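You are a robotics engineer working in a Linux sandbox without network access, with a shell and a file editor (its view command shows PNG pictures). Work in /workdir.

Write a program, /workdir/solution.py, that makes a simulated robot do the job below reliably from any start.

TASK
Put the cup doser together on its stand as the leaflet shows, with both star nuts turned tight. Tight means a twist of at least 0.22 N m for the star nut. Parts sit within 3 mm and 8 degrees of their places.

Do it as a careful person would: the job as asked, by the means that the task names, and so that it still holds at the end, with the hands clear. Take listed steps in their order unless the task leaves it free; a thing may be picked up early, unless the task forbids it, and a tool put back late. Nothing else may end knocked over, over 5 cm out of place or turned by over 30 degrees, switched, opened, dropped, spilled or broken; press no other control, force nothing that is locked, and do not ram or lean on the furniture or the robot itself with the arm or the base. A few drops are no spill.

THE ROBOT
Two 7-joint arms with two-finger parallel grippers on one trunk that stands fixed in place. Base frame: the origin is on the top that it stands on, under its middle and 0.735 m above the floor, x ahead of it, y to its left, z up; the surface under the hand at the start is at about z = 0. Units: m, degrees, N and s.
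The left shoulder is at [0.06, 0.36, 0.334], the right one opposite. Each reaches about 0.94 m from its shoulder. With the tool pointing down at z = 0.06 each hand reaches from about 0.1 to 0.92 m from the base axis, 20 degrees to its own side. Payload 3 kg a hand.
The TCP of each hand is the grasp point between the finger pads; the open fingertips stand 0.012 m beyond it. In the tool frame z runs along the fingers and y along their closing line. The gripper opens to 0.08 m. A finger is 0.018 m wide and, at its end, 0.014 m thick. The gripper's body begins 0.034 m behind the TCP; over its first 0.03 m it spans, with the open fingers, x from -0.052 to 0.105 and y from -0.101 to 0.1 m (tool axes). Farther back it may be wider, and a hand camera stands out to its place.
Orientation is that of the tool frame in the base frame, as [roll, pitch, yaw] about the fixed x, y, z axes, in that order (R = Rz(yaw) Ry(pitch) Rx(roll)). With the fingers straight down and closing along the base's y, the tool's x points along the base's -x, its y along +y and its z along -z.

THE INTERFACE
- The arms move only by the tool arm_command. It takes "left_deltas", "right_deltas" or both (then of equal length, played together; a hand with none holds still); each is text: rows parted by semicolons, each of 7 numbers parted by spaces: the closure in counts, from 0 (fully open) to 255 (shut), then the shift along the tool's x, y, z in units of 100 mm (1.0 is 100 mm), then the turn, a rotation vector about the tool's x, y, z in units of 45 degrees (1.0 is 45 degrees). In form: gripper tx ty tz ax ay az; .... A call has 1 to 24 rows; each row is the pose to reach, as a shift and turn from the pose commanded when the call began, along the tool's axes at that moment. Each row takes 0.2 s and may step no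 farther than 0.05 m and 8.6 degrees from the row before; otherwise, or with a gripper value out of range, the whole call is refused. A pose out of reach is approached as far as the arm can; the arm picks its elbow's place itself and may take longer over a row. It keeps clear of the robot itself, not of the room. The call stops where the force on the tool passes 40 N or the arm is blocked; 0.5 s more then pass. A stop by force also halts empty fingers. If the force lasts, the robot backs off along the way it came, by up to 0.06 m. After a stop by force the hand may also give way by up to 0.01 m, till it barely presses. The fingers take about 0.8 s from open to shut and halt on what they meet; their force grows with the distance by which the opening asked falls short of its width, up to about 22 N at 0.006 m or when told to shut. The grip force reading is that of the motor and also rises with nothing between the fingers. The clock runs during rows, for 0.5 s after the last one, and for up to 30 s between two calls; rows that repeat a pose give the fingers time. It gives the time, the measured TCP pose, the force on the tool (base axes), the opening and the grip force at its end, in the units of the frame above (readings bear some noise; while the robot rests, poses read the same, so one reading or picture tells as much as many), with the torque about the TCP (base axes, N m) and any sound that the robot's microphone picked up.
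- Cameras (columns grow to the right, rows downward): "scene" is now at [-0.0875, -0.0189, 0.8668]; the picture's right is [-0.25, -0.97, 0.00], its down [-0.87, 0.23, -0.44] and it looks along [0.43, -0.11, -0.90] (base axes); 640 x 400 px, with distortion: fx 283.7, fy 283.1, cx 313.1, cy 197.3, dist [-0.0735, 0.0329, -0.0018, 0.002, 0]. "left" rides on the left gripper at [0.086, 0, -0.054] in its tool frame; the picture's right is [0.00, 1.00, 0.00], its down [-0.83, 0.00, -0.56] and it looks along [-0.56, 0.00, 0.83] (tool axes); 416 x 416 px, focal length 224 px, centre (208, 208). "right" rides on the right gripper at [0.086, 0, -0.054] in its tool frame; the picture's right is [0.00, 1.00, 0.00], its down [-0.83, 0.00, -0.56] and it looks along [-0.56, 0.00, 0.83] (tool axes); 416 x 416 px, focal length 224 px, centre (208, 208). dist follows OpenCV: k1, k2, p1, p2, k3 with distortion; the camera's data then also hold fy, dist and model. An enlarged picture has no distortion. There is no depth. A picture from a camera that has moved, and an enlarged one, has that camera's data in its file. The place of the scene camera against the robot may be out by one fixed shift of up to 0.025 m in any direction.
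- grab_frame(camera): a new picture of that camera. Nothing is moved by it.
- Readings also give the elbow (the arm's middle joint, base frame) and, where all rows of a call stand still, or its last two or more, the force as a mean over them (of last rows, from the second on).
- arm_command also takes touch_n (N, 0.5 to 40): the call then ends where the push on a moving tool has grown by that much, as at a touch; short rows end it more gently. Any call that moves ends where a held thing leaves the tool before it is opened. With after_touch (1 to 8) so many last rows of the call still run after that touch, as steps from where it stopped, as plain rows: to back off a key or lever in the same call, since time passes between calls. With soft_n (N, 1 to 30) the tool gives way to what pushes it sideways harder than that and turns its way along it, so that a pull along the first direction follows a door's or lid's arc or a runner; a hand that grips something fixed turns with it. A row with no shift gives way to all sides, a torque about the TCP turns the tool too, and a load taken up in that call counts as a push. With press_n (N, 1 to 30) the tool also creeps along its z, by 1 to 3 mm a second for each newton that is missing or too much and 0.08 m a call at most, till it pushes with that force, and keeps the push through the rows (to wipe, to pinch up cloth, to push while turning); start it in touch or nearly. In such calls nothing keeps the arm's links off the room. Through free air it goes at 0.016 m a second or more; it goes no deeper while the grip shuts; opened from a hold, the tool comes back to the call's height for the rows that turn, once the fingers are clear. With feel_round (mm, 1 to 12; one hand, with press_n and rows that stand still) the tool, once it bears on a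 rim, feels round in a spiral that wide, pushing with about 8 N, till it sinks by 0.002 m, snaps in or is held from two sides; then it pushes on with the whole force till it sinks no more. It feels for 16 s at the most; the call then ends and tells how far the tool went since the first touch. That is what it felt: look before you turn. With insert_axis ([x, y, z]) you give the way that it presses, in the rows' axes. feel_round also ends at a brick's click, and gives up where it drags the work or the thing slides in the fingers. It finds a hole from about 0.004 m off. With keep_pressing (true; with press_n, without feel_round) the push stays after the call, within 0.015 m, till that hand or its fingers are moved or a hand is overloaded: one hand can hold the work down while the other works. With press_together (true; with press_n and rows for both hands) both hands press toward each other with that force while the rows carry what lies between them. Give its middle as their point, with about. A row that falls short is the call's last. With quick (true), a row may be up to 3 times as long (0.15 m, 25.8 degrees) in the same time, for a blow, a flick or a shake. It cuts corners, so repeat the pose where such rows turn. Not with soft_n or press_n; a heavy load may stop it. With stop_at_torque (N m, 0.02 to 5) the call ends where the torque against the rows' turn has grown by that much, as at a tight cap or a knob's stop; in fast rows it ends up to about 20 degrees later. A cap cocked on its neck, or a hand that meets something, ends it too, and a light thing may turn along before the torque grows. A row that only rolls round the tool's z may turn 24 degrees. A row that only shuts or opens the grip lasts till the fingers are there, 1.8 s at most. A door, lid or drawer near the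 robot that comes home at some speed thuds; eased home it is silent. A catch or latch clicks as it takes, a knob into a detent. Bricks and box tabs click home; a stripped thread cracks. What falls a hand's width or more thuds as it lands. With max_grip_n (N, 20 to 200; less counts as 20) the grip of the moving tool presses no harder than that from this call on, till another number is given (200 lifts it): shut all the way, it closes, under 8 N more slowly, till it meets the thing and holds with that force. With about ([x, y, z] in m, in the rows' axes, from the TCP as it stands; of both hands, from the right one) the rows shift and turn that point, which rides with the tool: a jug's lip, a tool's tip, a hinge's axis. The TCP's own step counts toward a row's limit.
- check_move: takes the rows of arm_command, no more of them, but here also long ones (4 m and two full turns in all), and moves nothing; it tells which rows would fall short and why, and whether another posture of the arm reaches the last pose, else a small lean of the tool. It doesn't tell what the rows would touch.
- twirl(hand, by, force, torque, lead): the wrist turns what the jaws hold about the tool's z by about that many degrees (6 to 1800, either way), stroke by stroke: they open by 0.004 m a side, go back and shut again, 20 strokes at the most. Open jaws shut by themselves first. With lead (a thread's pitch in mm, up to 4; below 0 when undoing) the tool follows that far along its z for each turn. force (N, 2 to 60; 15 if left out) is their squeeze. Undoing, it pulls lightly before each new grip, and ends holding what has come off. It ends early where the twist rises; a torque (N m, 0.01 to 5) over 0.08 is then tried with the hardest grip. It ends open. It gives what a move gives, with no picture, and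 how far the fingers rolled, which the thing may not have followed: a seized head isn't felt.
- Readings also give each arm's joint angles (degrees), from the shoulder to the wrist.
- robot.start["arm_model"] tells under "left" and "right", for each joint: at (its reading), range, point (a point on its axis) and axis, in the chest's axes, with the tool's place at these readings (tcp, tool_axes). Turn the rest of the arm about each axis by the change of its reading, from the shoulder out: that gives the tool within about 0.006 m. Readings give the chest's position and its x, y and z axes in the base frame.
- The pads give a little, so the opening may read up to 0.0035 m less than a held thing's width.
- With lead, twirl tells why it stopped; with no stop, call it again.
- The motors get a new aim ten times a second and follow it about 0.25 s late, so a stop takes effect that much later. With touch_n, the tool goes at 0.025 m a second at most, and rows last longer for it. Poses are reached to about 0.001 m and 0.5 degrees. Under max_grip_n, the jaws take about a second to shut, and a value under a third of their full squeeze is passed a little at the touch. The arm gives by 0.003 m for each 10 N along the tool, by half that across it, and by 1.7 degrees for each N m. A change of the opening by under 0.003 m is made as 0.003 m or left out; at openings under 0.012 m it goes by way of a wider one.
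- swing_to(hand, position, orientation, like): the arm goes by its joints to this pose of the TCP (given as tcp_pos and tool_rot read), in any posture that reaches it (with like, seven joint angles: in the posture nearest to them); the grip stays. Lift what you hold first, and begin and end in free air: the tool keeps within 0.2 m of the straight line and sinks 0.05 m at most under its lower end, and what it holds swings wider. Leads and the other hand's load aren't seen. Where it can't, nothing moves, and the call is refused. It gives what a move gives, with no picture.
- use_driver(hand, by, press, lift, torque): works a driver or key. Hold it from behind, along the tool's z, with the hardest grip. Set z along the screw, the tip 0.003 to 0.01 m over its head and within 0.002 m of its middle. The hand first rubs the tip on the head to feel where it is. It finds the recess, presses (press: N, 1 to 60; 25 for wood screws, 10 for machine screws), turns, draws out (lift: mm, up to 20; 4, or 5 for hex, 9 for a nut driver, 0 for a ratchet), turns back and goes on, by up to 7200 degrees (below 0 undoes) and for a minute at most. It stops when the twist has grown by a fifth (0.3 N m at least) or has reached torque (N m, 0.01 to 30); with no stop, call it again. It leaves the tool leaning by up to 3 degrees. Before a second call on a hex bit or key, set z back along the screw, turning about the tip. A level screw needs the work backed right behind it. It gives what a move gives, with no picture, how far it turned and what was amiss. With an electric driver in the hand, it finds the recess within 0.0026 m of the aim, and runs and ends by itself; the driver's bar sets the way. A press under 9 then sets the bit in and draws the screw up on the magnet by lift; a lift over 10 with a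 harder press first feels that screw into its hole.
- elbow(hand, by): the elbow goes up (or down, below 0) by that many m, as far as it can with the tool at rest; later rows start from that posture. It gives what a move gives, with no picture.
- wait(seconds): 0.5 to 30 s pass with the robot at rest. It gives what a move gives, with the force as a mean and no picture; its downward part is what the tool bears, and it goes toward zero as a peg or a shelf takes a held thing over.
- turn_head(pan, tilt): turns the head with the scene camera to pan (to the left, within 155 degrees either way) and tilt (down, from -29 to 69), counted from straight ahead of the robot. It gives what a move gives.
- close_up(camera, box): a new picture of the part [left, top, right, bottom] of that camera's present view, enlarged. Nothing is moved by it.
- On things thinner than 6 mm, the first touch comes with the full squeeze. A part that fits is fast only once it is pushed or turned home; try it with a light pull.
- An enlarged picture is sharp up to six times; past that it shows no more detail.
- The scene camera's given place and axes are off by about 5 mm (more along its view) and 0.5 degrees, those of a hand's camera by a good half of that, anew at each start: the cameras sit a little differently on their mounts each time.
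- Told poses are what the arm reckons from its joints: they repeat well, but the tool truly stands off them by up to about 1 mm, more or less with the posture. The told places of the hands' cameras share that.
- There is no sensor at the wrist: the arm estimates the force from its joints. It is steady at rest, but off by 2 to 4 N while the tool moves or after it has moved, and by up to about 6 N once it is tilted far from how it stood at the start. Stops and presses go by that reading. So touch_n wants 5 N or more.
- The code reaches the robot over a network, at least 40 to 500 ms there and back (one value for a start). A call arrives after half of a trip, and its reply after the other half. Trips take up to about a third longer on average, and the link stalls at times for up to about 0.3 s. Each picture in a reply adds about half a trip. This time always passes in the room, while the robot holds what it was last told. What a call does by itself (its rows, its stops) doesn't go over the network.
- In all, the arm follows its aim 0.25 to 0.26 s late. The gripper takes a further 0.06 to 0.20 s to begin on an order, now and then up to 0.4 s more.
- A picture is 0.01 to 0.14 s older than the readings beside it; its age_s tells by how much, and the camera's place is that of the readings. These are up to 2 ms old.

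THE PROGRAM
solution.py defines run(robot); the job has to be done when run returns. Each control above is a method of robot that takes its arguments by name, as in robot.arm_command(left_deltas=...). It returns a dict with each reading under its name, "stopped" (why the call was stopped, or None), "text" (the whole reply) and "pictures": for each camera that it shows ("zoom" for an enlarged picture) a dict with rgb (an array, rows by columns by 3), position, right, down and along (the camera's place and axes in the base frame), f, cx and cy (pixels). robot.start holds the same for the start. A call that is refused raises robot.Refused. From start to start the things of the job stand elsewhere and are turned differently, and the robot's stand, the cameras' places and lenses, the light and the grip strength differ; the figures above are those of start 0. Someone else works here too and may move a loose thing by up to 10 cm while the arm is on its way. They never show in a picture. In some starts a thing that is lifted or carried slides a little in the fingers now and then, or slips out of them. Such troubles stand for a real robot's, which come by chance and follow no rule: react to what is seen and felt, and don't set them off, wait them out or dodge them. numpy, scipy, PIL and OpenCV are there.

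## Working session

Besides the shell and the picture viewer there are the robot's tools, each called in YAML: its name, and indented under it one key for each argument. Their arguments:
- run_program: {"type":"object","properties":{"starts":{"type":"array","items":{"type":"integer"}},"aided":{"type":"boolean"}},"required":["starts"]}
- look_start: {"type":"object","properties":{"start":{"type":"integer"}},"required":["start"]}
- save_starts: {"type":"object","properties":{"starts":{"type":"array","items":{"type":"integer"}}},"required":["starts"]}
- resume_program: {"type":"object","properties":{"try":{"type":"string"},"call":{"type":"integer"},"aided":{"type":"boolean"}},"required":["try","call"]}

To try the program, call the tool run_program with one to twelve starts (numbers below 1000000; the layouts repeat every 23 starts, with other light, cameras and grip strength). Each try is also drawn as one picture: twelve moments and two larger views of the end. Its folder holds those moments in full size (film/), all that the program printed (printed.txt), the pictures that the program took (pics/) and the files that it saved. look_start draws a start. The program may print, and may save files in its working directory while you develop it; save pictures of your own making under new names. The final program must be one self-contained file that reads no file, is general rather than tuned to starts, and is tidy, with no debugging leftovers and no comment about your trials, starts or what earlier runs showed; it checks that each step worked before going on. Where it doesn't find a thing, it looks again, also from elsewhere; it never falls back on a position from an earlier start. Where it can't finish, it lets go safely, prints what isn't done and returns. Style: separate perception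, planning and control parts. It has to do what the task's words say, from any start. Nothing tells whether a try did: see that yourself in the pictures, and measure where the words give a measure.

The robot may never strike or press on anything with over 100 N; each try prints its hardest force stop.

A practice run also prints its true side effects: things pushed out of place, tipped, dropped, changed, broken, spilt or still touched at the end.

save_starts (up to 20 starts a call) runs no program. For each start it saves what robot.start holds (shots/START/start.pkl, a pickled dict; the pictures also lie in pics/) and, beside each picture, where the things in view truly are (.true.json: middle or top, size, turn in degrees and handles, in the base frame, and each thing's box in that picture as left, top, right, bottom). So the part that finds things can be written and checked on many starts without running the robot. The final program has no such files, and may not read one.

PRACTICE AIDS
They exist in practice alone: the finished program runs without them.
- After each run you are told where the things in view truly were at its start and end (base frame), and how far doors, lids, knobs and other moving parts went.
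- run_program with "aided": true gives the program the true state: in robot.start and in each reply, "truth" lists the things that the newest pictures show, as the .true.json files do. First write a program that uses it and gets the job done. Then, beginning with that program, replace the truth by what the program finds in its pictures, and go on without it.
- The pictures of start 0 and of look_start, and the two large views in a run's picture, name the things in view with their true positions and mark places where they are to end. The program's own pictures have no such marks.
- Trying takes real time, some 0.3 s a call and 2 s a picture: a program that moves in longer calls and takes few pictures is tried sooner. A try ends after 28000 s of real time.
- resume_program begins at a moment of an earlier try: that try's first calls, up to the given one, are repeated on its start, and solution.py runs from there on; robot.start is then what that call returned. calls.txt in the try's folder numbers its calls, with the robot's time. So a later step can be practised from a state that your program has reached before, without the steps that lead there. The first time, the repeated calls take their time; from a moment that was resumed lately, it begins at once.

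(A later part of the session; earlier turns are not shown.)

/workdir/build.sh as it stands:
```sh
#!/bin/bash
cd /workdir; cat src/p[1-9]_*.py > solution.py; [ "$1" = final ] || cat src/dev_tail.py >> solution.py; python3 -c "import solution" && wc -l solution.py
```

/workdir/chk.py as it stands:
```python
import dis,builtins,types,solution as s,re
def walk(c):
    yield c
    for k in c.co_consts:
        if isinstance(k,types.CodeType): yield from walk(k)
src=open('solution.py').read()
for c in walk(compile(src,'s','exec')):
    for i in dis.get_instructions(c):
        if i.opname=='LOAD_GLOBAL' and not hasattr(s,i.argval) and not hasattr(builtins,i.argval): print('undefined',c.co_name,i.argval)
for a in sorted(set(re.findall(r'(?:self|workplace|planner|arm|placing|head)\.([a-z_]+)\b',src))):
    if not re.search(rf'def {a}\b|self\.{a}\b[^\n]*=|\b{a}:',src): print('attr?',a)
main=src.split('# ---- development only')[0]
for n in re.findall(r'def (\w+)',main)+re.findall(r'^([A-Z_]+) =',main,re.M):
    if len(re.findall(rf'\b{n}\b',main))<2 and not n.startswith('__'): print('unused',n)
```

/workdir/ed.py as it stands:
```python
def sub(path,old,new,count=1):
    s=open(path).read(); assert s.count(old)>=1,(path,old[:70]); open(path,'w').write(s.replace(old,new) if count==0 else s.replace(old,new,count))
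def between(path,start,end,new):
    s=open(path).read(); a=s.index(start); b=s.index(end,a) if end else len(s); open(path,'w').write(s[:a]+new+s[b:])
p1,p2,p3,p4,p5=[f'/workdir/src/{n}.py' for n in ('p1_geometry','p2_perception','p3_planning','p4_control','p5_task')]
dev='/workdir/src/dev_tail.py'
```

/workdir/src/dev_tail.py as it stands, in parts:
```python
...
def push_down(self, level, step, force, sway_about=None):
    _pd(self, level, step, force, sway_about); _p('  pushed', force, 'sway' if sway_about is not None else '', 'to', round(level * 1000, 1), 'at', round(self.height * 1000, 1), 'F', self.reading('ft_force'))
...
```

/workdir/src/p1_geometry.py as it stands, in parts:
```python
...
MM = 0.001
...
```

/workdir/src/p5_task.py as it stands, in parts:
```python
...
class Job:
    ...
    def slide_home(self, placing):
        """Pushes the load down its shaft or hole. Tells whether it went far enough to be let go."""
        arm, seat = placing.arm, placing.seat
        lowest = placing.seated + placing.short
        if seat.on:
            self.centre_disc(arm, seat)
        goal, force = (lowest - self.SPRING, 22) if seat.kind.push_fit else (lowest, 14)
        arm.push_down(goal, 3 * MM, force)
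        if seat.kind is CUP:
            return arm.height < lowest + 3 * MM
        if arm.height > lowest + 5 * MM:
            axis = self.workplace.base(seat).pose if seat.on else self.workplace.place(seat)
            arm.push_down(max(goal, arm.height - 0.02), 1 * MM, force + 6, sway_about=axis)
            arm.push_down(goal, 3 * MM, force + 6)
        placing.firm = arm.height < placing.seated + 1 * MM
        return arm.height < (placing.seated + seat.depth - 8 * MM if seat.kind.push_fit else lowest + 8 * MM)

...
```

run_program:
  starts: [45,103,104,105,106,107,108,109,110,111,112,113]

```text
start 45: the program ran to its end; ended at 1927 s after 850 calls; force stops 0; side effects: none; picture: runs/029_start45/film.png
truly, at the start (base frame, m): thrust ring middle [0.243, 0.135, 0.005], turned 50.0 degrees; cup disc middle [0.442, 0.157, 0.013], turned -76.0 degrees; dose spacer middle [0.361, -0.523, 0.007], turned -63.0 degrees; liner disc middle [0.395, -0.378, 0.013], turned 0.0 degrees; dosing cup middle [0.134, 0.09, 0.019], turned 128.0 degrees; cup liner middle [0.21, -0.238, 0.02], turned 102.0 degrees; dosing cup middle [0.284, 0.207, 0.019], turned 120.0 degrees; cup liner middle [0.212, -0.36, 0.02], turned -91.0 degrees; dosing cup middle [0.289, 0.371, 0.019], turned -117.0 degrees; cup liner middle [0.66, -0.389, 0.02], turned -90.0 degrees; dosing cup middle [0.247, -0.052, 0.019], turned -78.0 degrees; cup liner middle [0.3, -0.613, 0.02], turned 73.0 degrees; dosing cup middle [0.512, 0.298, 0.019], turned -89.0 degrees; cup liner middle [0.491, -0.587, 0.02], turned -56.0 degrees; dosing cup middle [0.366, 0.437, 0.019], turned -11.0 degrees; post sleeve middle [0.493, -0.512, 0.036], turned -47.0 degrees
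truly, at the end (base frame, m): cup disc middle [0.39, -0.09, 0.039], turned -151.0 degrees; liner disc middle [0.39, -0.09, 0.079], turned 29.0 degrees; dosing cup middle [0.437, -0.119, 0.037], turned 38.0 degrees; cup liner middle [0.391, -0.035, 0.062], turned 126.0 degrees; cup liner middle [0.343, -0.062, 0.062], turned -165.0 degrees; dosing cup middle [0.342, -0.117, 0.037], turned -47.0 degrees; cup liner middle [0.389, -0.145, 0.062], turned -93.0 degrees; cup liner middle [0.439, -0.063, 0.062], turned 146.0 degrees; dosing cup middle [0.391, -0.035, 0.037], turned -78.0 degrees; cup liner middle [0.437, -0.118, 0.062], turned -59.0 degrees; dosing cup middle [0.343, -0.062, 0.037], turned -146.0 degrees; cup liner middle [0.342, -0.116, 0.062], turned 115.0 degrees; post sleeve middle [0.39, -0.202, 0.048], turned -2.0 degrees; leaf scraper middle [0.391, -0.17, 0.093], turned -92.0 degrees; star nut middle [0.39, -0.202, 0.114], turned -82.0 degrees; star nut middle [0.39, -0.09, 0.103], turned 12.0 degrees
[367] >> Trying again: the liner disc is no longer where it was.
[840] >> The cup doser is assembled. 2 [848] END real 2060 cpu 142

start 103: the program ran to its end; ended at 1781 s after 866 calls; force stops 0; side effects: none; picture: runs/029_start103/film.png
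truly, at the start (base frame, m): thrust ring middle [0.258, -0.002, 0.005], turned -142.0 degrees; cup disc middle [0.406, 0.085, 0.013], turned -83.0 degrees; dose spacer middle [0.238, -0.339, 0.007], turned -76.0 degrees; liner disc middle [0.375, -0.524, 0.013], turned -12.0 degrees; dosing cup middle [0.353, 0.301, 0.019], turned 72.0 degrees; dosing cup middle [0.166, -0.198, 0.019], turned -118.0 degrees; cup liner middle [0.477, -0.71, 0.02], turned 173.0 degrees; dosing cup middle [0.275, 0.194, 0.019], turned -115.0 degrees; cup liner middle [0.661, -0.596, 0.02], turned 10.0 degrees; dosing cup middle [0.27, 0.077, 0.019], turned 115.0 degrees; cup liner middle [0.577, -0.552, 0.02], turned -29.0 degrees; dosing cup middle [0.176, 0.217, 0.019], turned -127.0 degrees; dosing cup middle [0.461, -0.066, 0.019], turned -4.0 degrees; cup liner middle [0.593, -0.429, 0.02], turned -139.0 degrees; post sleeve middle [0.525, -0.224, 0.036], turned 52.0 degrees; leaf scraper middle [0.588, 0.21, 0.01], turned -55.0 degrees
truly, at the end (base frame, m): cup disc middle [0.39, -0.19, 0.039], turned -90.0 degrees; liner disc middle [0.39, -0.19, 0.079], turned 31.0 degrees; dosing cup middle [0.39, -0.135, 0.037], turned 86.0 degrees; cup liner middle [0.343, -0.219, 0.062], turned -103.0 degrees; dosing cup middle [0.343, -0.218, 0.037], turned -117.0 degrees; cup liner middle [0.342, -0.163, 0.062], turned 13.0 degrees; cup liner middle [0.438, -0.162, 0.062], turned 56.0 degrees; dosing cup middle [0.438, -0.217, 0.037], turned 11.0 degrees; cup liner middle [0.438, -0.217, 0.062], turned -43.0 degrees; dosing cup middle [0.342, -0.164, 0.037], turned -66.0 degrees; cup liner middle [0.39, -0.135, 0.062], turned -108.0 degrees; cup liner middle [0.392, -0.245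, 0.062], turned -109.0 degrees; post sleeve middle [0.39, -0.302, 0.048], turned 126.0 degrees; leaf scraper middle [0.39, -0.27, 0.093], turned -91.0 degrees; star nut middle [0.39, -0.19, 0.103], turned -35.0 degrees; star nut middle [0.39, -0.302, 0.114], turned -147.0 degrees
[127] >> Trying again: the cup disc is no longer where it was.
[493] >> Trying again: the cup liner slipped out of the fingers.
[615] >> Trying again: the cup liner slipped out of the fingers.
[857] >> The cup doser is assembled. 4 [866] END real 2025 cpu 195

start 104: the program ran to its end; ended at 1599 s after 813 calls; force stops 0; side effects: none; picture: runs/029_start104/film.png
truly, at the start (base frame, m): cup disc middle [0.431, 0.432, 0.013], turned -86.0 degrees; dose spacer middle [0.089, -0.017, 0.007], turned 102.0 degrees; liner disc middle [0.424, -0.084, 0.013], turned 149.0 degrees; dosing cup middle [0.227, 0.237, 0.019], turned 55.0 degrees; cup liner middle [0.219, 0.065, 0.02], turned 129.0 degrees; dosing cup middle [0.477, 0.602, 0.019], turned 170.0 degrees; cup liner middle [0.229, 0.131, 0.02], turned 26.0 degrees; dosing cup middle [0.567, 0.56, 0.019], turned -151.0 degrees; cup liner middle [0.344, -0.318, 0.02], turned 135.0 degrees; dosing cup middle [0.276, 0.496, 0.019], turned 14.0 degrees; cup liner middle [0.406, -0.287, 0.02], turned 71.0 degrees; dosing cup middle [0.645, 0.558, 0.019], turned -108.0 degrees; cup liner middle [0.273, -0.233, 0.02], turned 41.0 degrees; dosing cup middle [0.279, 0.572, 0.019], turned -36.0 degrees; cup liner middle [0.281, -0.159, 0.02], turned 3.0 degrees; post sleeve middle [0.527, 0.247, 0.036], turned -146.0 degrees
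truly, at the end (base frame, m): cup disc middle [0.39, 0.21, 0.039], turned -90.0 degrees; liner disc middle [0.39, 0.21, 0.079], turned 150.0 degrees; cup liner middle [0.343, 0.237, 0.062], turned 128.0 degrees; dosing cup middle [0.438, 0.238, 0.037], turned -115.0 degrees; cup liner middle [0.343, 0.183, 0.062], turned 10.0 degrees; dosing cup middle [0.391, 0.155, 0.037], turned -60.0 degrees; cup liner middle [0.391, 0.265, 0.062], turned -180.0 degrees; dosing cup middle [0.343, 0.183, 0.037], turned 129.0 degrees; cup liner middle [0.439, 0.238, 0.062], turned 72.0 degrees; dosing cup middle [0.438, 0.183, 0.037], turned -78.0 degrees; cup liner middle [0.438, 0.183, 0.062], turned 101.0 degrees; cup liner middle [0.391, 0.155, 0.062], turned 32.0 degrees; post sleeve middle [0.39, 0.097, 0.048], turned -75.0 degrees; leaf scraper middle [0.391, 0.129, 0.093], turned -92.0 degrees; star nut middle [0.39, 0.21, 0.103], turned 65.0 degrees; star nut middle [0.39, 0.098, 0.114], turned 160.0 degrees
[807] >> The cup doser is assembled. 1 [813] END real 1786 cpu 144

start 105: the program ran to its end; ended at 1560 s after 817 calls; force stops 0; side effects: none; picture: runs/029_start105/film.png
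truly, at the start (base frame, m): thrust ring middle [0.184, 0.125, 0.005], turned -143.0 degrees; cup disc middle [0.409, 0.125, 0.013], turned -170.0 degrees; dose spacer middle [0.525, -0.277, 0.007], turned 140.0 degrees; liner disc middle [0.349, -0.444, 0.013], turned -86.0 degrees; dosing cup middle [0.416, 0.369, 0.019], turned 133.0 degrees; cup liner middle [0.452, -0.289, 0.02], turned 42.0 degrees; cup liner middle [0.436, -0.569, 0.02], turned 74.0 degrees; dosing cup middle [0.454, 0.26, 0.019], turned -40.0 degrees; cup liner middle [0.346, -0.314, 0.02], turned -29.0 degrees; dosing cup middle [0.562, 0.191, 0.019], turned -138.0 degrees; cup liner middle [0.269, -0.305, 0.02], turned 166.0 degrees; dosing cup middle [0.312, 0.27, 0.019], turned 116.0 degrees; dosing cup middle [0.669, 0.229, 0.019], turned 171.0 degrees; cup liner middle [0.626, -0.4, 0.02], turned 113.0 degrees; post sleeve middle [0.537, 0.009, 0.036], turned 110.0 degrees; leaf scraper middle [0.528, -0.14, 0.01], turned 56.0 degrees
truly, at the end (base frame, m): cup disc middle [0.39, -0.09, 0.039], turned 151.0 degrees; liner disc middle [0.39, -0.09, 0.079], turned -29.0 degrees; dosing cup middle [0.342, -0.063, 0.037], turned 1.0 degrees; cup liner middle [0.391, -0.145, 0.062], turned 10.0 degrees; dosing cup middle [0.343, -0.118, 0.037], turned -35.0 degrees; cup liner middle [0.438, -0.061, 0.062], turned 138.0 degrees; dosing cup middle [0.438, -0.117, 0.037], turned -142.0 degrees; cup liner middle [0.342, -0.063, 0.062], turned 75.0 degrees; dosing cup middle [0.391, -0.145, 0.037], turned -170.0 degrees; cup liner middle [0.343, -0.118, 0.062], turned -49.0 degrees; cup liner middle [0.39, -0.035, 0.062], turned -16.0 degrees; dosing cup middle [0.39, -0.035, 0.037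], turned -14.0 degrees; cup liner middle [0.438, -0.116, 0.062], turned -169.0 degrees; post sleeve middle [0.39, -0.202, 0.048], turned 34.0 degrees; leaf scraper middle [0.39, -0.17, 0.093], turned -91.0 degrees; star nut middle [0.39, -0.09, 0.103], turned 133.0 degrees
[807] >> The cup doser is assembled. 1 [815] END real 1754 cpu 131

start 106: the program ran to its end; ended at 1941 s after 944 calls; force stops 1, the hardest at 47 N; side effects: none; picture: runs/029_start106/film.png
truly, at the start (base frame, m): thrust ring middle [0.171, 0.087, 0.005], turned -146.0 degrees; cup disc middle [0.472, 0.025, 0.013], turned -89.0 degrees; liner disc middle [0.452, -0.448, 0.013], turned -147.0 degrees; dosing cup middle [0.205, -0.146, 0.019], turned 15.0 degrees; cup liner middle [0.296, -0.539, 0.02], turned -23.0 degrees; dosing cup middle [0.348, 0.194, 0.019], turned 176.0 degrees; cup liner middle [0.231, -0.361, 0.02], turned 4.0 degrees; dosing cup middle [0.061, 0.132, 0.019], turned 10.0 degrees; cup liner middle [0.374, -0.648, 0.02], turned -49.0 degrees; dosing cup middle [0.289, 0.038, 0.019], turned -48.0 degrees; cup liner middle [0.221, -0.431, 0.02], turned 92.0 degrees; dosing cup middle [0.564, 0.249, 0.019], turned -136.0 degrees; dosing cup middle [0.415, 0.322, 0.019], turned -112.0 degrees; cup liner middle [0.542, -0.684, 0.02], turned 92.0 degrees; post sleeve middle [0.532, -0.237, 0.036], turned -34.0 degrees; leaf scraper middle [0.539, -0.135, 0.01], turned -82.0 degrees
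truly, at the end (base frame, m): cup disc middle [0.39, -0.19, 0.039], turned -89.0 degrees; liner disc middle [0.39, -0.19, 0.079], turned -89.0 degrees; dosing cup middle [0.342, -0.163, 0.037], turned -44.0 degrees; cup liner middle [0.439, -0.216, 0.062], turned -61.0 degrees; dosing cup middle [0.439, -0.216, 0.037], turned 67.0 degrees; cup liner middle [0.437, -0.162, 0.062], turned 114.0 degrees; cup liner middle [0.392, -0.245, 0.062], turned 12.0 degrees; dosing cup middle [0.392, -0.245, 0.037], turned -96.0 degrees; cup liner middle [0.342, -0.163, 0.062], turned 103.0 degrees; dosing cup middle [0.39, -0.135, 0.037], turned -107.0 degrees; cup liner middle [0.344, -0.218, 0.062], turned 65.0 degrees; dosing cup middle [0.438, -0.162, 0.037], turned -157.0 degrees; cup liner middle [0.389, -0.135, 0.062], turned 34.0 degrees; post sleeve middle [0.39, -0.303, 0.048], turned -1.0 degrees; leaf scraper middle [0.39, -0.27, 0.093], turned -91.0 degrees; star nut middle [0.39, -0.19, 0.103], turned -84.0 degrees
[435] >> Trying again: the cup liner slipped out of the fingers.
[939] >> The cup doser is assembled. 2 [943] END real 2101 cpu 161

start 107: the program ran to its end; ended at 2903 s after 1514 calls; force stops 0; side effects: none; picture: runs/029_start107/film.png
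truly, at the start (base frame, m): thrust ring middle [0.172, 0.108, 0.005], turned -14.0 degrees; cup disc middle [0.385, 0.256, 0.013], turned -63.0 degrees; dose spacer middle [0.083, -0.219, 0.007], turned -109.0 degrees; liner disc middle [0.409, -0.251, 0.013], turned -94.0 degrees; dosing cup middle [0.419, 0.408, 0.019], turned 154.0 degrees; cup liner middle [0.263, 0.092, 0.02], turned 73.0 degrees; dosing cup middle [0.223, 0.338, 0.019], turned -81.0 degrees; dosing cup middle [0.535, 0.382, 0.019], turned -1.0 degrees; dosing cup middle [0.599, 0.279, 0.019], turned -43.0 degrees; cup liner middle [0.533, -0.438, 0.02], turned 105.0 degrees; dosing cup middle [0.106, -0.001, 0.019], turned 39.0 degrees; cup liner middle [0.192, -0.363, 0.02], turned 100.0 degrees; cup liner middle [0.243, -0.296, 0.02], turned -162.0 degrees; post sleeve middle [0.591, -0.299, 0.036], turned -68.0 degrees; leaf scraper middle [0.534, 0.115, 0.01], turned -91.0 degrees; star nut middle [0.072, 0.168, 0.011], turned 106.0 degrees
truly, at the end (base frame, m): cup disc middle [0.39, 0.01, 0.039], turned -89.0 degrees; liner disc middle [0.39, 0.01, 0.079], turned -90.0 degrees; dosing cup middle [0.437, 0.038, 0.037], turned -112.0 degrees; cup liner middle [0.391, -0.045, 0.063], turned 45.0 degrees; cup liner middle [0.39, 0.065, 0.062], turned -99.0 degrees; dosing cup middle [0.392, -0.045, 0.037], turned 105.0 degrees; cup liner middle [0.342, 0.037, 0.062], turned -125.0 degrees; dosing cup middle [0.439, -0.017, 0.037], turned 14.0 degrees; cup liner middle [0.439, -0.017, 0.062], turned -167.0 degrees; dosing cup middle [0.342, 0.037, 0.038], turned 134.0 degrees; cup liner middle [0.343, -0.018, 0.062], turned 131.0 degrees; dosing cup middle [0.343, -0.018, 0.037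], turned -126.0 degrees; cup liner middle [0.438, 0.038, 0.062], turned 38.0 degrees; post sleeve middle [0.389, -0.102, 0.048], turned -37.0 degrees; leaf scraper middle [0.39, -0.071, 0.093], turned -90.0 degrees; star nut middle [0.39, -0.102, 0.114], turned 152.0 degrees
[698] >> Trying again: the dosing cup slipped out of the fingers.
[1141] >> Trying again: there is no clear way for the right arm.
[1285] >> Trying again: the cup liner slipped out of the fingers.
[1509] >> The cup doser is assembled. 8 [1514] END real 3386 cpu 839

start 108: the program ran to its end; ended at 1384 s after 726 calls; force stops 0; side effects: none; picture: runs/029_start108/film.png
truly, at the start (base frame, m): thrust ring middle [0.21, 0.207, 0.005], turned 25.0 degrees; cup disc middle [0.411, 0.204, 0.013], turned -86.0 degrees; dose spacer middle [0.239, -0.291, 0.007], turned -16.0 degrees; liner disc middle [0.413, -0.353, 0.013], turned 80.0 degrees; dosing cup middle [0.095, 0.077, 0.019], turned -147.0 degrees; cup liner middle [0.426, -0.602, 0.02], turned 113.0 degrees; dosing cup middle [0.234, 0.12, 0.019], turned 120.0 degrees; cup liner middle [0.409, -0.197, 0.02], turned 17.0 degrees; dosing cup middle [0.57, 0.318, 0.019], turned 63.0 degrees; cup liner middle [0.549, -0.376, 0.02], turned -141.0 degrees; dosing cup middle [0.349, 0.342, 0.019], turned -177.0 degrees; cup liner middle [0.495, -0.191, 0.02], turned 130.0 degrees; dosing cup middle [0.491, 0.42, 0.019], turned 140.0 degrees; cup liner middle [0.404, -0.499, 0.02], turned -44.0 degrees; dosing cup middle [0.498, 0.059, 0.019], turned -143.0 degrees; cup liner middle [0.282, -0.369, 0.02], turned 178.0 degrees
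truly, at the end (base frame, m): cup disc middle [0.39, -0.04, 0.039], turned -90.0 degrees; liner disc middle [0.39, -0.04, 0.079], turned 89.0 degrees; cup liner middle [0.439, -0.013, 0.062], turned 173.0 degrees; cup liner middle [0.344, -0.012, 0.062], turned -133.0 degrees; dosing cup middle [0.343, -0.012, 0.037], turned -74.0 degrees; cup liner middle [0.438, -0.068, 0.062], turned -2.0 degrees; cup liner middle [0.39, -0.095, 0.063], turned 72.0 degrees; dosing cup middle [0.343, -0.067, 0.037], turned 48.0 degrees; cup liner middle [0.391, 0.014, 0.062], turned 17.0 degrees; dosing cup middle [0.438, -0.067, 0.037], turned -175.0 degrees; cup liner middle [0.343, -0.067, 0.062], turned 22.0 degrees; post sleeve middle [0.39, -0.152, 0.048], turned 62.0 degrees; leaf scraper middle [0.39, -0.12, 0.093], turned -90.0 degrees; star nut middle [0.39, -0.152, 0.114], turned 17.0 degrees; star nut middle [0.39, -0.04, 0.103], turned -60.0 degrees; tasting cup middle [0.13, 0.865, 0.017], turned -90.0 degrees
[123] >> Trying again: the dosing cup is no longer where it was.
[718] >> The cup doser is assembled. 2 [726] END real 1664 cpu 121

start 109: the program ran to its end; ended at 1560 s after 819 calls; force stops 0; side effects: none; picture: runs/029_start109/film.png
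truly, at the start (base frame, m): thrust ring middle [0.11, 0.203, 0.005], turned 19.0 degrees; cup disc middle [0.422, 0.291, 0.013], turned -86.0 degrees; dose spacer middle [0.065, -0.182, 0.007], turned 95.0 degrees; liner disc middle [0.407, -0.275, 0.013], turned -99.0 degrees; dosing cup middle [0.592, 0.33, 0.019], turned -3.0 degrees; cup liner middle [0.318, -0.56, 0.02], turned -2.0 degrees; dosing cup middle [0.198, 0.318, 0.019], turned -149.0 degrees; cup liner middle [0.196, -0.387, 0.02], turned 74.0 degrees; dosing cup middle [0.286, 0.503, 0.019], turned -142.0 degrees; cup liner middle [0.243, -0.184, 0.02], turned 134.0 degrees; dosing cup middle [0.627, 0.444, 0.019], turned -63.0 degrees; cup liner middle [0.135, -0.15, 0.02], turned 160.0 degrees; dosing cup middle [0.112, 0.112, 0.019], turned -48.0 degrees; cup liner middle [0.56, -0.311, 0.02], turned 154.0 degrees; dosing cup middle [0.437, 0.426, 0.019], turned 115.0 degrees; cup liner middle [0.363, -0.421, 0.02], turned 51.0 degrees
truly, at the end (base frame, m): cup disc middle [0.39, 0.01, 0.039], turned -31.0 degrees; liner disc middle [0.39, 0.01, 0.079], turned -90.0 degrees; dosing cup middle [0.438, -0.018, 0.037], turned 41.0 degrees; cup liner middle [0.391, 0.065, 0.062], turned 44.0 degrees; cup liner middle [0.343, -0.017, 0.062], turned -13.0 degrees; dosing cup middle [0.342, 0.038, 0.037], turned -106.0 degrees; cup liner middle [0.39, -0.045, 0.062], turned 161.0 degrees; dosing cup middle [0.439, 0.037, 0.037], turned 28.0 degrees; cup liner middle [0.438, -0.018, 0.062], turned 120.0 degrees; dosing cup middle [0.389, -0.045, 0.037], turned -101.0 degrees; cup liner middle [0.438, 0.037, 0.062], turned -177.0 degrees; dosing cup middle [0.391, 0.065, 0.037], turned -97.0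 degrees; cup liner middle [0.343, 0.039, 0.062], turned 121.0 degrees; post sleeve middle [0.39, -0.102, 0.048], turned -73.0 degrees; leaf scraper middle [0.39, -0.071, 0.093], turned -91.0 degrees; star nut middle [0.39, -0.102, 0.114], turned 166.0 degrees
[257] >> Trying again: the dosing cup is no longer where it was.
[812] >> The cup doser is assembled. 2 [819] END real 1826 cpu 137

start 110: the program ran to its end; ended at 1662 s after 848 calls; force stops 0; side effects: none; picture: runs/029_start110/film.png
truly, at the start (base frame, m): thrust ring middle [0.162, 0.209, 0.005], turned 65.0 degrees; cup disc middle [0.402, 0.279, 0.013], turned -87.0 degrees; dose spacer middle [0.22, -0.014, 0.007], turned 91.0 degrees; liner disc middle [0.585, -0.312, 0.013], turned 67.0 degrees; dosing cup middle [0.124, -0.056, 0.019], turned 11.0 degrees; cup liner middle [0.222, -0.239, 0.02], turned 92.0 degrees; dosing cup middle [0.11, 0.061, 0.019], turned 116.0 degrees; cup liner middle [0.335, -0.284, 0.02], turned -30.0 degrees; dosing cup middle [0.307, 0.495, 0.019], turned -140.0 degrees; cup liner middle [0.258, -0.387, 0.02], turned 50.0 degrees; dosing cup middle [0.637, 0.426, 0.019], turned 5.0 degrees; cup liner middle [0.425, -0.358, 0.02], turned -110.0 degrees; dosing cup middle [0.27, 0.164, 0.019], turned -6.0 degrees; cup liner middle [0.077, -0.166, 0.02], turned -42.0 degrees; dosing cup middle [0.566, 0.278, 0.019], turned 97.0 degrees; cup liner middle [0.352, -0.483, 0.02], turned -137.0 degrees
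truly, at the end (base frame, m): cup disc middle [0.39, 0.01, 0.039], turned -90.0 degrees; liner disc middle [0.39, 0.01, 0.079], turned 90.0 degrees; dosing cup middle [0.343, 0.037, 0.037], turned -92.0 degrees; cup liner middle [0.438, 0.037, 0.062], turned 108.0 degrees; dosing cup middle [0.438, -0.017, 0.037], turned -66.0 degrees; cup liner middle [0.438, -0.017, 0.062], turned 13.0 degrees; dosing cup middle [0.343, -0.018, 0.037], turned -94.0 degrees; cup liner middle [0.342, -0.018, 0.062], turned 48.0 degrees; dosing cup middle [0.437, 0.038, 0.037], turned 109.0 degrees; cup liner middle [0.39, -0.045, 0.062], turned -64.0 degrees; dosing cup middle [0.39, -0.045, 0.037], turned -7.0 degrees; cup liner middle [0.391, 0.065, 0.062], turned -16.0 degrees; dosing cup middle [0.391, 0.065, 0.037], turned 126.0 degrees; cup liner middle [0.343, 0.037, 0.062], turned -31.0 degrees; post sleeve middle [0.39, -0.103, 0.048], turned -167.0 degrees; leaf scraper middle [0.39, -0.071, 0.093], turned -91.0 degrees
[378] >> Trying again: the left hand cannot go in that way.
[382] >> Trying again: the left hand cannot go in that way.
[386] >> Trying again: the left hand cannot go in that way.
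[835] >> The cup doser is assembled. 6 [842] END real 1825 cpu 131

start 111: the program ran to its end; ended at 1637 s after 832 calls; force stops 0; side effects: none; picture: runs/029_start111/film.png
truly, at the start (base frame, m): thrust ring middle [0.101, -0.01, 0.005], turned 16.0 degrees; cup disc middle [0.438, 0.044, 0.013], turned -97.0 degrees; dose spacer middle [0.455, -0.697, 0.007], turned 57.0 degrees; liner disc middle [0.349, -0.543, 0.013], turned -1.0 degrees; dosing cup middle [0.272, 0.109, 0.019], turned -146.0 degrees; cup liner middle [0.196, -0.314, 0.02], turned 159.0 degrees; dosing cup middle [0.189, 0.128, 0.019], turned -67.0 degrees; cup liner middle [0.503, -0.322, 0.02], turned -142.0 degrees; dosing cup middle [0.467, 0.289, 0.019], turned -116.0 degrees; dosing cup middle [0.638, 0.133, 0.019], turned 124.0 degrees; cup liner middle [0.536, -0.571, 0.02], turned 80.0 degrees; dosing cup middle [0.306, 0.222, 0.019], turned -131.0 degrees; cup liner middle [0.642, -0.51, 0.02], turned 133.0 degrees; dosing cup middle [0.474, 0.21, 0.019], turned -109.0 degrees; cup liner middle [0.498, -0.465, 0.02], turned -50.0 degrees; post sleeve middle [0.234, -0.395, 0.036], turned -16.0 degrees
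truly, at the end (base frame, m): cup disc middle [0.39, -0.19, 0.039], turned -90.0 degrees; liner disc middle [0.39, -0.19, 0.079], turned 90.0 degrees; dosing cup middle [0.39, -0.245, 0.037], turned -135.0 degrees; cup liner middle [0.343, -0.163, 0.062], turned -49.0 degrees; cup liner middle [0.439, -0.217, 0.062], turned -103.0 degrees; dosing cup middle [0.343, -0.218, 0.037], turned -175.0 degrees; cup liner middle [0.343, -0.218, 0.062], turned -46.0 degrees; dosing cup middle [0.437, -0.162, 0.037], turned 123.0 degrees; cup liner middle [0.391, -0.135, 0.062], turned 157.0 degrees; dosing cup middle [0.343, -0.163, 0.037], turned -54.0 degrees; cup liner middle [0.438, -0.163, 0.062], turned 161.0 degrees; dosing cup middle [0.438, -0.217, 0.037], turned 140.0 degrees; cup liner middle [0.391, -0.245, 0.062], turned -21.0 degrees; post sleeve middle [0.39, -0.302, 0.048], turned 119.0 degrees; leaf scraper middle [0.391, -0.27, 0.093], turned -92.0 degrees; star nut middle [0.39, -0.19, 0.103], turned 36.0 degrees
[823] >> The cup doser is assembled. 1 [832] END real 1864 cpu 157

start 112: the program ran to its end; ended at 2114 s after 928 calls; force stops 0; side effects: none; picture: runs/029_start112/film.png
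truly, at the start (base frame, m): thrust ring middle [0.261, 0.04, 0.005], turned -80.0 degrees; cup disc middle [0.424, 0.133, 0.013], turned -70.0 degrees; dose spacer middle [0.243, -0.059, 0.007], turned 18.0 degrees; liner disc middle [0.406, -0.434, 0.013], turned -89.0 degrees; dosing cup middle [0.331, 0.349, 0.019], turned 143.0 degrees; cup liner middle [0.584, -0.423, 0.02], turned -106.0 degrees; dosing cup middle [0.284, 0.24, 0.019], turned 90.0 degrees; cup liner middle [0.24, -0.256, 0.02], turned -28.0 degrees; dosing cup middle [0.083, 0.074, 0.019], turned 77.0 degrees; cup liner middle [0.414, -0.55, 0.02], turned 164.0 degrees; dosing cup middle [0.279, 0.172, 0.019], turned 43.0 degrees; dosing cup middle [0.56, 0.339, 0.019], turned -161.0 degrees; cup liner middle [0.658, -0.453, 0.02], turned -21.0 degrees; dosing cup middle [0.123, 0.191, 0.019], turned 28.0 degrees; post sleeve middle [0.534, -0.133, 0.036], turned -88.0 degrees; leaf scraper middle [0.388, -0.024, 0.01], turned 16.0 degrees
truly, at the end (base frame, m): cup disc middle [0.39, -0.14, 0.039], turned -89.0 degrees; liner disc middle [0.39, -0.14, 0.079], turned -149.0 degrees; dosing cup middle [0.342, -0.113, 0.037], turned -155.0 degrees; cup liner middle [0.391, -0.196, 0.062], turned -67.0 degrees; dosing cup middle [0.438, -0.167, 0.037], turned -29.0 degrees; cup liner middle [0.342, -0.114, 0.063], turned 34.0 degrees; cup liner middle [0.438, -0.111, 0.062], turned -139.0 degrees; dosing cup middle [0.438, -0.111, 0.037], turned -15.0 degrees; cup liner middle [0.343, -0.168, 0.062], turned 11.0 degrees; dosing cup middle [0.391, -0.195, 0.037], turned -2.0 degrees; cup liner middle [0.438, -0.167, 0.062], turned 50.0 degrees; cup liner middle [0.39, -0.085, 0.062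], turned -159.0 degrees; post sleeve middle [0.39, -0.253, 0.048], turned -168.0 degrees; leaf scraper middle [0.391, -0.221, 0.093], turned -93.0 degrees; star nut middle [0.39, -0.252, 0.114], turned -179.0 degrees; star nut middle [0.39, -0.14, 0.103], turned 68.0 degrees
[694] >> Trying again: the cup liner slipped out of the fingers.
[863] >> Trying again: the star nut slipped out of the fingers.
[920] >> The cup doser is assembled. 3 [928] END real 2288 cpu 176

start 113: the program ran to its end; ended at 1600 s after 839 calls; force stops 0; side effects: none; picture: runs/029_start113/film.png
truly, at the start (base frame, m): thrust ring middle [0.626, 0.268, 0.005], turned -97.0 degrees; cup disc middle [0.419, 0.249, 0.013], turned -59.0 degrees; dose spacer middle [0.119, -0.231, 0.007], turned -20.0 degrees; liner disc middle [0.45, -0.276, 0.013], turned -96.0 degrees; cup liner middle [0.196, -0.229, 0.02], turned -94.0 degrees; dosing cup middle [0.144, 0.163, 0.019], turned -24.0 degrees; cup liner middle [0.317, -0.345, 0.02], turned -116.0 degrees; dosing cup middle [0.394, 0.422, 0.019], turned -103.0 degrees; cup liner middle [0.17, -0.162, 0.02], turned -88.0 degrees; dosing cup middle [0.224, 0.204, 0.019], turned -100.0 degrees; cup liner middle [0.199, -0.288, 0.02], turned 80.0 degrees; dosing cup middle [0.458, 0.415, 0.019], turned -156.0 degrees; cup liner middle [0.381, -0.416, 0.02], turned -162.0 degrees; dosing cup middle [0.324, 0.457, 0.019], turned 74.0 degrees; cup liner middle [0.608, -0.284, 0.02], turned -34.0 degrees; post sleeve middle [0.242, -0.093, 0.036], turned 165.0 degrees
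truly, at the end (base frame, m): thrust ring middle [0.391, 0.01, 0.021], turned -97.0 degrees; cup disc middle [0.39, 0.01, 0.039], turned -90.0 degrees; liner disc middle [0.39, 0.01, 0.079], turned -89.0 degrees; dosing cup middle [0.343, -0.018, 0.037], turned 34.0 degrees; cup liner middle [0.439, -0.017, 0.063], turned -23.0 degrees; cup liner middle [0.438, 0.038, 0.062], turned 45.0 degrees; dosing cup middle [0.439, -0.018, 0.037], turned -76.0 degrees; cup liner middle [0.391, -0.045, 0.062], turned -53.0 degrees; cup liner middle [0.343, -0.018, 0.062], turned -107.0 degrees; dosing cup middle [0.39, -0.045, 0.038], turned -4.0 degrees; cup liner middle [0.343, 0.037, 0.062], turned -68.0 degrees; dosing cup middle [0.342, 0.037, 0.037], turned -125.0 degrees; cup liner middle [0.389, 0.065, 0.062], turned 41.0 degrees; post sleeve middle [0.39, -0.102, 0.048], turned -176.0 degrees; leaf scraper middle [0.391, -0.071, 0.093], turned -92.0 degrees; star nut middle [0.39, 0.01, 0.103], turned -146.0 degrees
[203] >> Trying again: the dosing cup is no longer where it was.
[832] >> The cup doser is assembled. 2 [839] END real 1807 cpu 143
```

```bash
cd /workdir; for d in runs/029_*; do echo "$d nuts: $(grep 'HEIGHT star nut' $d/dev.txt | awk '{print $5}' | tr '\n' ' ') torque-stops: $(grep -c 'rose to the torque' $d/dev.txt)"; done; echo; grep -B14 -A8 "passed its limit" runs/029_start106/dev.txt | cut -c1-230; echo; grep -E ">>|ROUTE|RETREAT|askew search|take_stock" runs/029_start107/dev.txt | cut -c1-150
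```

```text
runs/029_start103 nuts: 0.9 1.1  torque-stops: 2
runs/029_start104 nuts: 0.0 1.1  torque-stops: 2
runs/029_start105 nuts: 0.5 1.3  torque-stops: 2
runs/029_start106 nuts: 0.2 1.0  torque-stops: 2
runs/029_start107 nuts: 0.3 0.9  torque-stops: 2
runs/029_start108 nuts: -0.0 0.4  torque-stops: 2
runs/029_start109 nuts: 0.7 1.8  torque-stops: 2
runs/029_start110 nuts: 0.1 1.5  torque-stops: 2
runs/029_start111 nuts: 0.2 1.7  torque-stops: 2
runs/029_start112 nuts: -0.1 1.8  torque-stops: 2
runs/029_start113 nuts: 0.2 1.9  torque-stops: 2
runs/029_start45 nuts: 0.3 1.4  torque-stops: 2

[393]   locate p75 sight cup liner sup 0.69 shown 1.00 col 0.98 d [-0.84  0.01 -0.04] r [0.05 0.01 6.13]
[393]   locate p75 sight cup liner sup 0.74 shown 1.00 col 0.96 d [ 0.38  2.25 -0.09] r [ 0.02 -0.04 11.55]
[393] grip right cup liner [0.375, -0.648] cost 20.8 tilt 0 q [-47.8   5.4   5.3 151.   -1.2  24.  -41.5] t=716.9 real=824 cpu=86
[395]   locate p76 sight cup liner sup 0.66 shown 1.00 col 0.99 d [0.47 0.41 0.1 ] r [0.04 0.2  2.65]
[398] line_up right nudge -0.3 w 0.0331 held [ 0.2786  0.0698 44.1013] t=727.0 real=830 cpu=87
[402]   swung True right 2 [-10.4 -23.3  34.  163.6  20.2  37.7 -54.7] dq [-28.  -3.  32.  -0.  20.   2. -14.] elbow off 0.068 err 0.0004 0.34
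[404]   fit p77 measure_load cup liner sup 0.63 shown 0.87 col 0.97 d [0.03 0.51 0.1 ] r [ 0.18 -0.12 -0.04]
[404]   locate p77 measure_load cup liner sup 0.66 shown 0.87 col 0.98 d [ 0.9   1.33 -0.3 ] r [ 0.79 -1.19 -1.04]
[404]   fit p77 sight_seat liner disc sup 0.78 shown 0.63 col 0.75 d [0.09 0.28 0.78] r [-0.    0.01 -0.02]
[406]   fit p78 measure_load cup liner sup 0.65 shown 0.87 col 0.94 d [-0.06  0.04 -0.05] r [ 0.25 -0.15 -0.04]
[406]   locate p78 measure_load cup liner sup 0.66 shown 0.87 col 0.95 d [ 0.21  0.98 -0.53] r [ 0.98 -0.11 -0.49]
[406]   fit p78 sight_seat liner disc sup 0.83 shown 0.23 col 0.57 d [ 0.04 -0.46  0.29] r [0.01 0.   0.17]
[409] enter seated 86.3 short 2.0 t=741.9 real=845 cpu=87
[410]   pushed 6  to 108.3 at 109.9 F [-0.6, 0.2, 2.2]
[412]   call arm_command right {'touch_n': 22} stopped: stopped in row 12 (right hand): the force on the tool passed its limit at 47 N (the readings are from after the stop) [0.3918, -0.2437, 0.0832] F [-0.5, 0.1, 4.9] T [0.05, -0
[412]   pushed 22  to 66.3 at 83.2 F [-0.5, 0.1, 4.9]
[413] press_home 2.9 t=751.0 real=867 cpu=87
[417]   pushed 28  to 88.3 at 93.3 F [-2.5, -0.8, 5.1]
[421]   fit p79 sight_seat liner disc sup 0.81 shown 0.89 col 0.86 d [0.04 0.26 0.42] r [0.01 0.01 0.32]
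[421] HEIGHT cup liner 0.9 tcp 0.1891
[421] fit_part ==== 12 cup liner t=761.8 real=881 cpu=87
[426]   swung True right 1 [-41.5  24.3   7.5 120.8  -5.6  35.1 -45.1] dq [-7.  0.  7.  0. -5. -0.  3.] elbow off 0.015 err 0.0004 0.22
[428]   locate p80 sight cup liner sup 0.72 shown 1.00 col 0.98 d [-0.44  0.89 -0.03] r [ 0.04 -0.02  2.01]

[21] take_stock  t=43.5 real=42 cpu=7
[89] >> Trying again: the dosing cup is no longer where it was.
[90] take_stock  t=175.9 real=319 cpu=50
[177] >> Trying again: the post sleeve slipped out of the fingers.
[177] take_stock  t=316.2 real=439 cpu=72
[319] >> Trying again: the cup disc slipped out of the fingers.
[320] take_stock  t=587.1 real=797 cpu=222
[515] >> Trying again: the dosing cup slipped out of the fingers.
[516] take_stock  t=960.5 real=1264 cpu=391
[698] >> Trying again: the dosing cup slipped out of the fingers.
[699] take_stock  t=1297.4 real=1659 cpu=541
[1141]   ROUTE exhausted 5.9 [-79.   6. -11.  94.   1.  80.  -1.] [-32.  -6.  -8. 162.  -1.  48.   1.] [0.03, 0.0144]
[1141]   ROUTE exhausted 6.0 [-79.   6. -11.  94.   1.  80.  -1.] [-32.  -6.  -8. 162.  -1.  48.   1.] [0.03, 0.0144]
[1141] >> Trying again: there is no clear way for the right arm.
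[1285] >> Trying again: the cup liner slipped out of the fingers.
[1285] take_stock  t=2266.1 real=2750 cpu=800
[1509] >> The cup doser is assembled.
```

View /workdir/runs/029_start110/film.png

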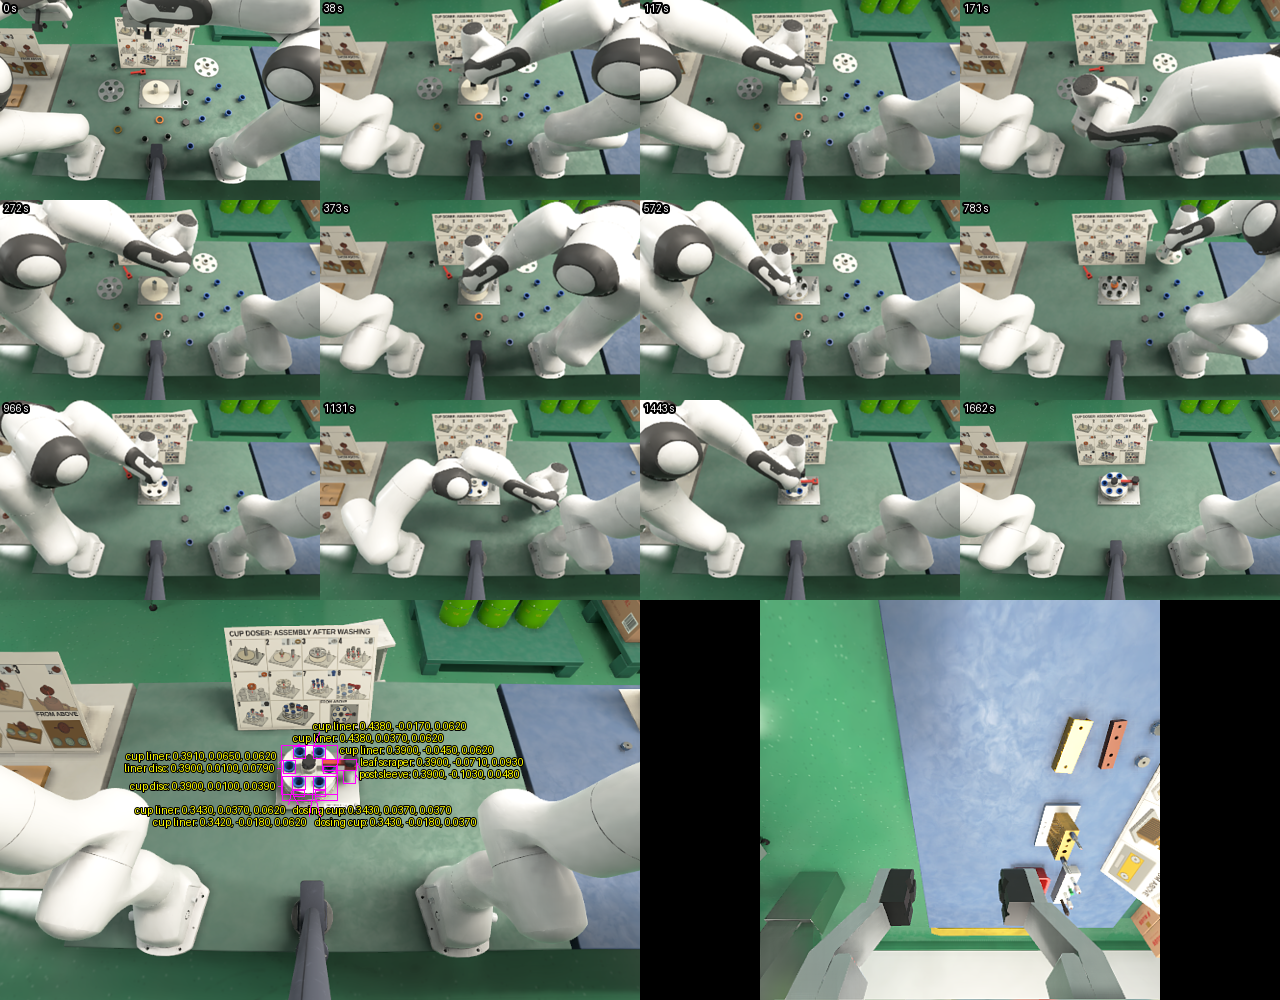

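```bash
cd /workdir && grep -E "discover|examine|>>|relocate|====" runs/029_start107/dev.txt | awk '/take_stock|discover/ && /\[\] missing/ {n++; last=$0; next} {if(n){print "   ...",n,"empty, last:",substr(last,index(last,"missing")); n=0} print}' | sed 's/ real=.*//' | cut -c1-200 | head -70
```

```text
[35]   discover [4, 5, 6, 7, 8, 9, 10, 11] 1 ['liner disc [0.408, -0.251]', 'cup disc [0.384, 0.255]', 'thrust ring [0.172, 0.108]', 'dose spacer [0.082, -0.22]', 'cup liner [0.534, -0.44]', 'scraper 
[44]   discover [12] 1 ['cup liner [0.246, -0.514]'] missing ['dosing cup'] cpu 1
[50]   discover [13] 1 ['dosing cup [0.168, 0.399]'] missing ['dosing cup'] cpu 1
[56]   discover [14] 1 ['dosing cup [0.105, -0.001]'] missing [] cpu 2
[56] relocate scraper [0.535, 0.115] t=116.9
[75] relocate dosing cup [0.105, -0.001] t=150.5
   ... 1 empty, last: missing ['dosing cup'] cpu 1
[89] >> Trying again: the dosing cup is no longer where it was.
   ... 2 empty, last: missing ['dosing cup'] cpu 2
[121] examine dosing cup [0.168, 0.399] t=223.8
[127]   discover [31] 1 ['dosing cup [0.168, 0.399]'] missing ['dosing cup'] cpu 2
[135] examine dosing cup [0.078, -0.048] t=236.9
[159]   discover [33] 1 ['dosing cup [0.078, -0.048]'] missing [] cpu 5
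[159] fit_part ==== 0 post sleeve t=283.1
[177] >> Trying again: the post sleeve slipped out of the fingers.
[177] fit_part ==== 0 post sleeve t=316.2
[190] examine post sleeve [0.592, -0.3] t=325.9
[200]   discover [40, 41, 42, 43, 44, 45, 46, 47] 1 ['post sleeve [0.592, -0.3]'] missing ['dosing cup'] cpu 10
[200] examine dosing cup [0.329, 0.535] lean 99 t=347.2
[215] examine dosing cup [0.329, -0.526] lean 99 t=399.2
[228]   discover [40, 41, 42, 43, 44, 45, 46, 47] 3 ['dosing cup [0.329, 0.535] lean 99', 'dosing cup [0.329, -0.526] lean 99'] missing ['dosing cup'] cpu 85
   ... 1 empty, last: missing ['dosing cup'] cpu 2
[232] examine dosing cup [0.597, -0.257] lean 99 t=424.4
[238]   discover [51] 3 ['dosing cup [0.597, -0.257] lean 99'] missing ['dosing cup'] cpu 25
   ... 2 empty, last: missing ['dosing cup'] cpu 12
[248] examine dosing cup [0.168, 0.398] t=485.9
[254]   discover [54] 1 ['dosing cup [0.168, 0.398]'] missing [] cpu 2
[285] fit_part ==== 1 thrust ring t=534.6
[309] fit_part ==== 2 cup disc t=570.1
[319] >> Trying again: the cup disc slipped out of the fingers.
[320] fit_part ==== 2 cup disc t=587.1
[336] examine cup disc [0.384, 0.256] t=602.3
[343]   discover [69, 70, 71, 72, 73, 74, 75, 76] 1 ['cup disc [0.384, 0.256]'] missing ['dosing cup'] cpu 17
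[343] examine dosing cup [0.436, -0.113] lean 99 t=629.7
[347] examine dosing cup [0.328, -0.527] lean 99 t=663.0
[361] examine dosing cup [0.33, 0.535] lean 99 t=688.2
[376]   discover [69, 70, 71, 72, 73, 74, 75, 76] 3 ['dosing cup [0.436, -0.113] lean 99', 'dosing cup [0.328, -0.527] lean 99', 'dosing cup [0.33, 0.535] lean 99'] missing ['dosing cup'] cpu 86
   ... 4 empty, last: missing ['dosing cup'] cpu 12
[400] examine dosing cup [0.168, 0.398] t=789.8
[406]   discover [83] 1 ['dosing cup [0.168, 0.398]'] missing [] cpu 2
[432] fit_part ==== 3 dosing cup t=830.4
[478] fit_part ==== 4 dosing cup t=906.9
[505] fit_part ==== 5 dosing cup t=944.7
[515] >> Trying again: the dosing cup slipped out of the fingers.
[516] fit_part ==== 5 dosing cup t=960.5
[534] examine dosing cup [0.419, 0.412] t=976.2
[544]   discover [103, 104, 105, 106, 107, 108, 109, 110] 1 ['dosing cup [0.419, 0.412]'] missing ['dosing cup'] cpu 9
[544] examine dosing cup [0.436, -0.113] lean 99 t=995.4
[551] examine dosing cup [0.322, -0.017] lean 180 t=1033.5
[555] examine dosing cup [0.329, 0.535] lean 99 t=1037.7
[560] examine dosing cup [0.326, -0.52] lean 99 t=1045.7
[575]   discover [103, 104, 105, 106, 107, 108, 109, 110] 3 ['dosing cup [0.436, -0.113] lean 99', 'dosing cup [0.322, -0.017] lean 180', 'dosing cup [0.329, 0.535] lean 99', 'dosing cup [0.326, -0.52
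   ... 4 empty, last: missing ['dosing cup'] cpu 12
[613] examine dosing cup [0.168, 0.399] t=1149.8
[619]   discover [118] 1 ['dosing cup [0.168, 0.399]'] missing [] cpu 2
[658] fit_part ==== 6 dosing cup t=1220.6
[658] relocate dosing cup [0.223, 0.338] t=1220.6
[698] >> Trying again: the dosing cup slipped out of the fingers.
[699] fit_part ==== 6 dosing cup t=1297.4
[713] examine dosing cup [0.335, 0.195] t=1310.8
[720]   discover [132, 133, 134, 135, 136, 137, 138, 139] 1 ['dosing cup [0.335, 0.195]'] missing ['dosing cup'] cpu 8
[720] examine dosing cup [0.436, -0.113] lean 99 t=1328.2
[724] examine dosing cup [0.33, 0.536] lean 99 t=1361.4
[730] examine dosing cup [0.327, -0.52] lean 99 t=1369.0
[745]   discover [132, 133, 134, 135, 136, 137, 138, 139] 3 ['dosing cup [0.436, -0.113] lean 99', 'dosing cup [0.33, 0.536] lean 99', 'dosing cup [0.327, -0.52] lean 99'] missing ['dosing cup'] cpu 9
   ... 4 empty, last: missing ['dosing cup'] cpu 12
[760] examine dosing cup [0.168, 0.4] t=1451.6
[766]   discover [146] 1 ['dosing cup [0.168, 0.4]'] missing [] cpu 2
[791] fit_part ==== 7 dosing cup t=1489.9
[791] relocate dosing cup [0.078, -0.049] t=1489.9
```

```bash
cd /workdir && cat > e5.py <<'EOF'
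from ed import *
sub(p5, '''        goal, force = (lowest - self.SPRING, 22) if seat.kind.push_fit else (lowest, 14)
        arm.push_down(goal, 3 * MM, force)
''', '''        goal, step, force = (lowest - self.SPRING, 2 * MM, 22) if seat.kind.push_fit else (lowest, 3 * MM, 14)
        arm.push_down(goal, step, force)
''')
sub(p5, "            arm.push_down(goal, 3 * MM, force + 6)\n", "            arm.push_down(goal, step, force + 6)\n")
EOF
python3 e5.py && ./build.sh && python3 chk.py; awk 'length>120' src/p*.py; cp -r src src_030
```

```text
2541 solution.py
```

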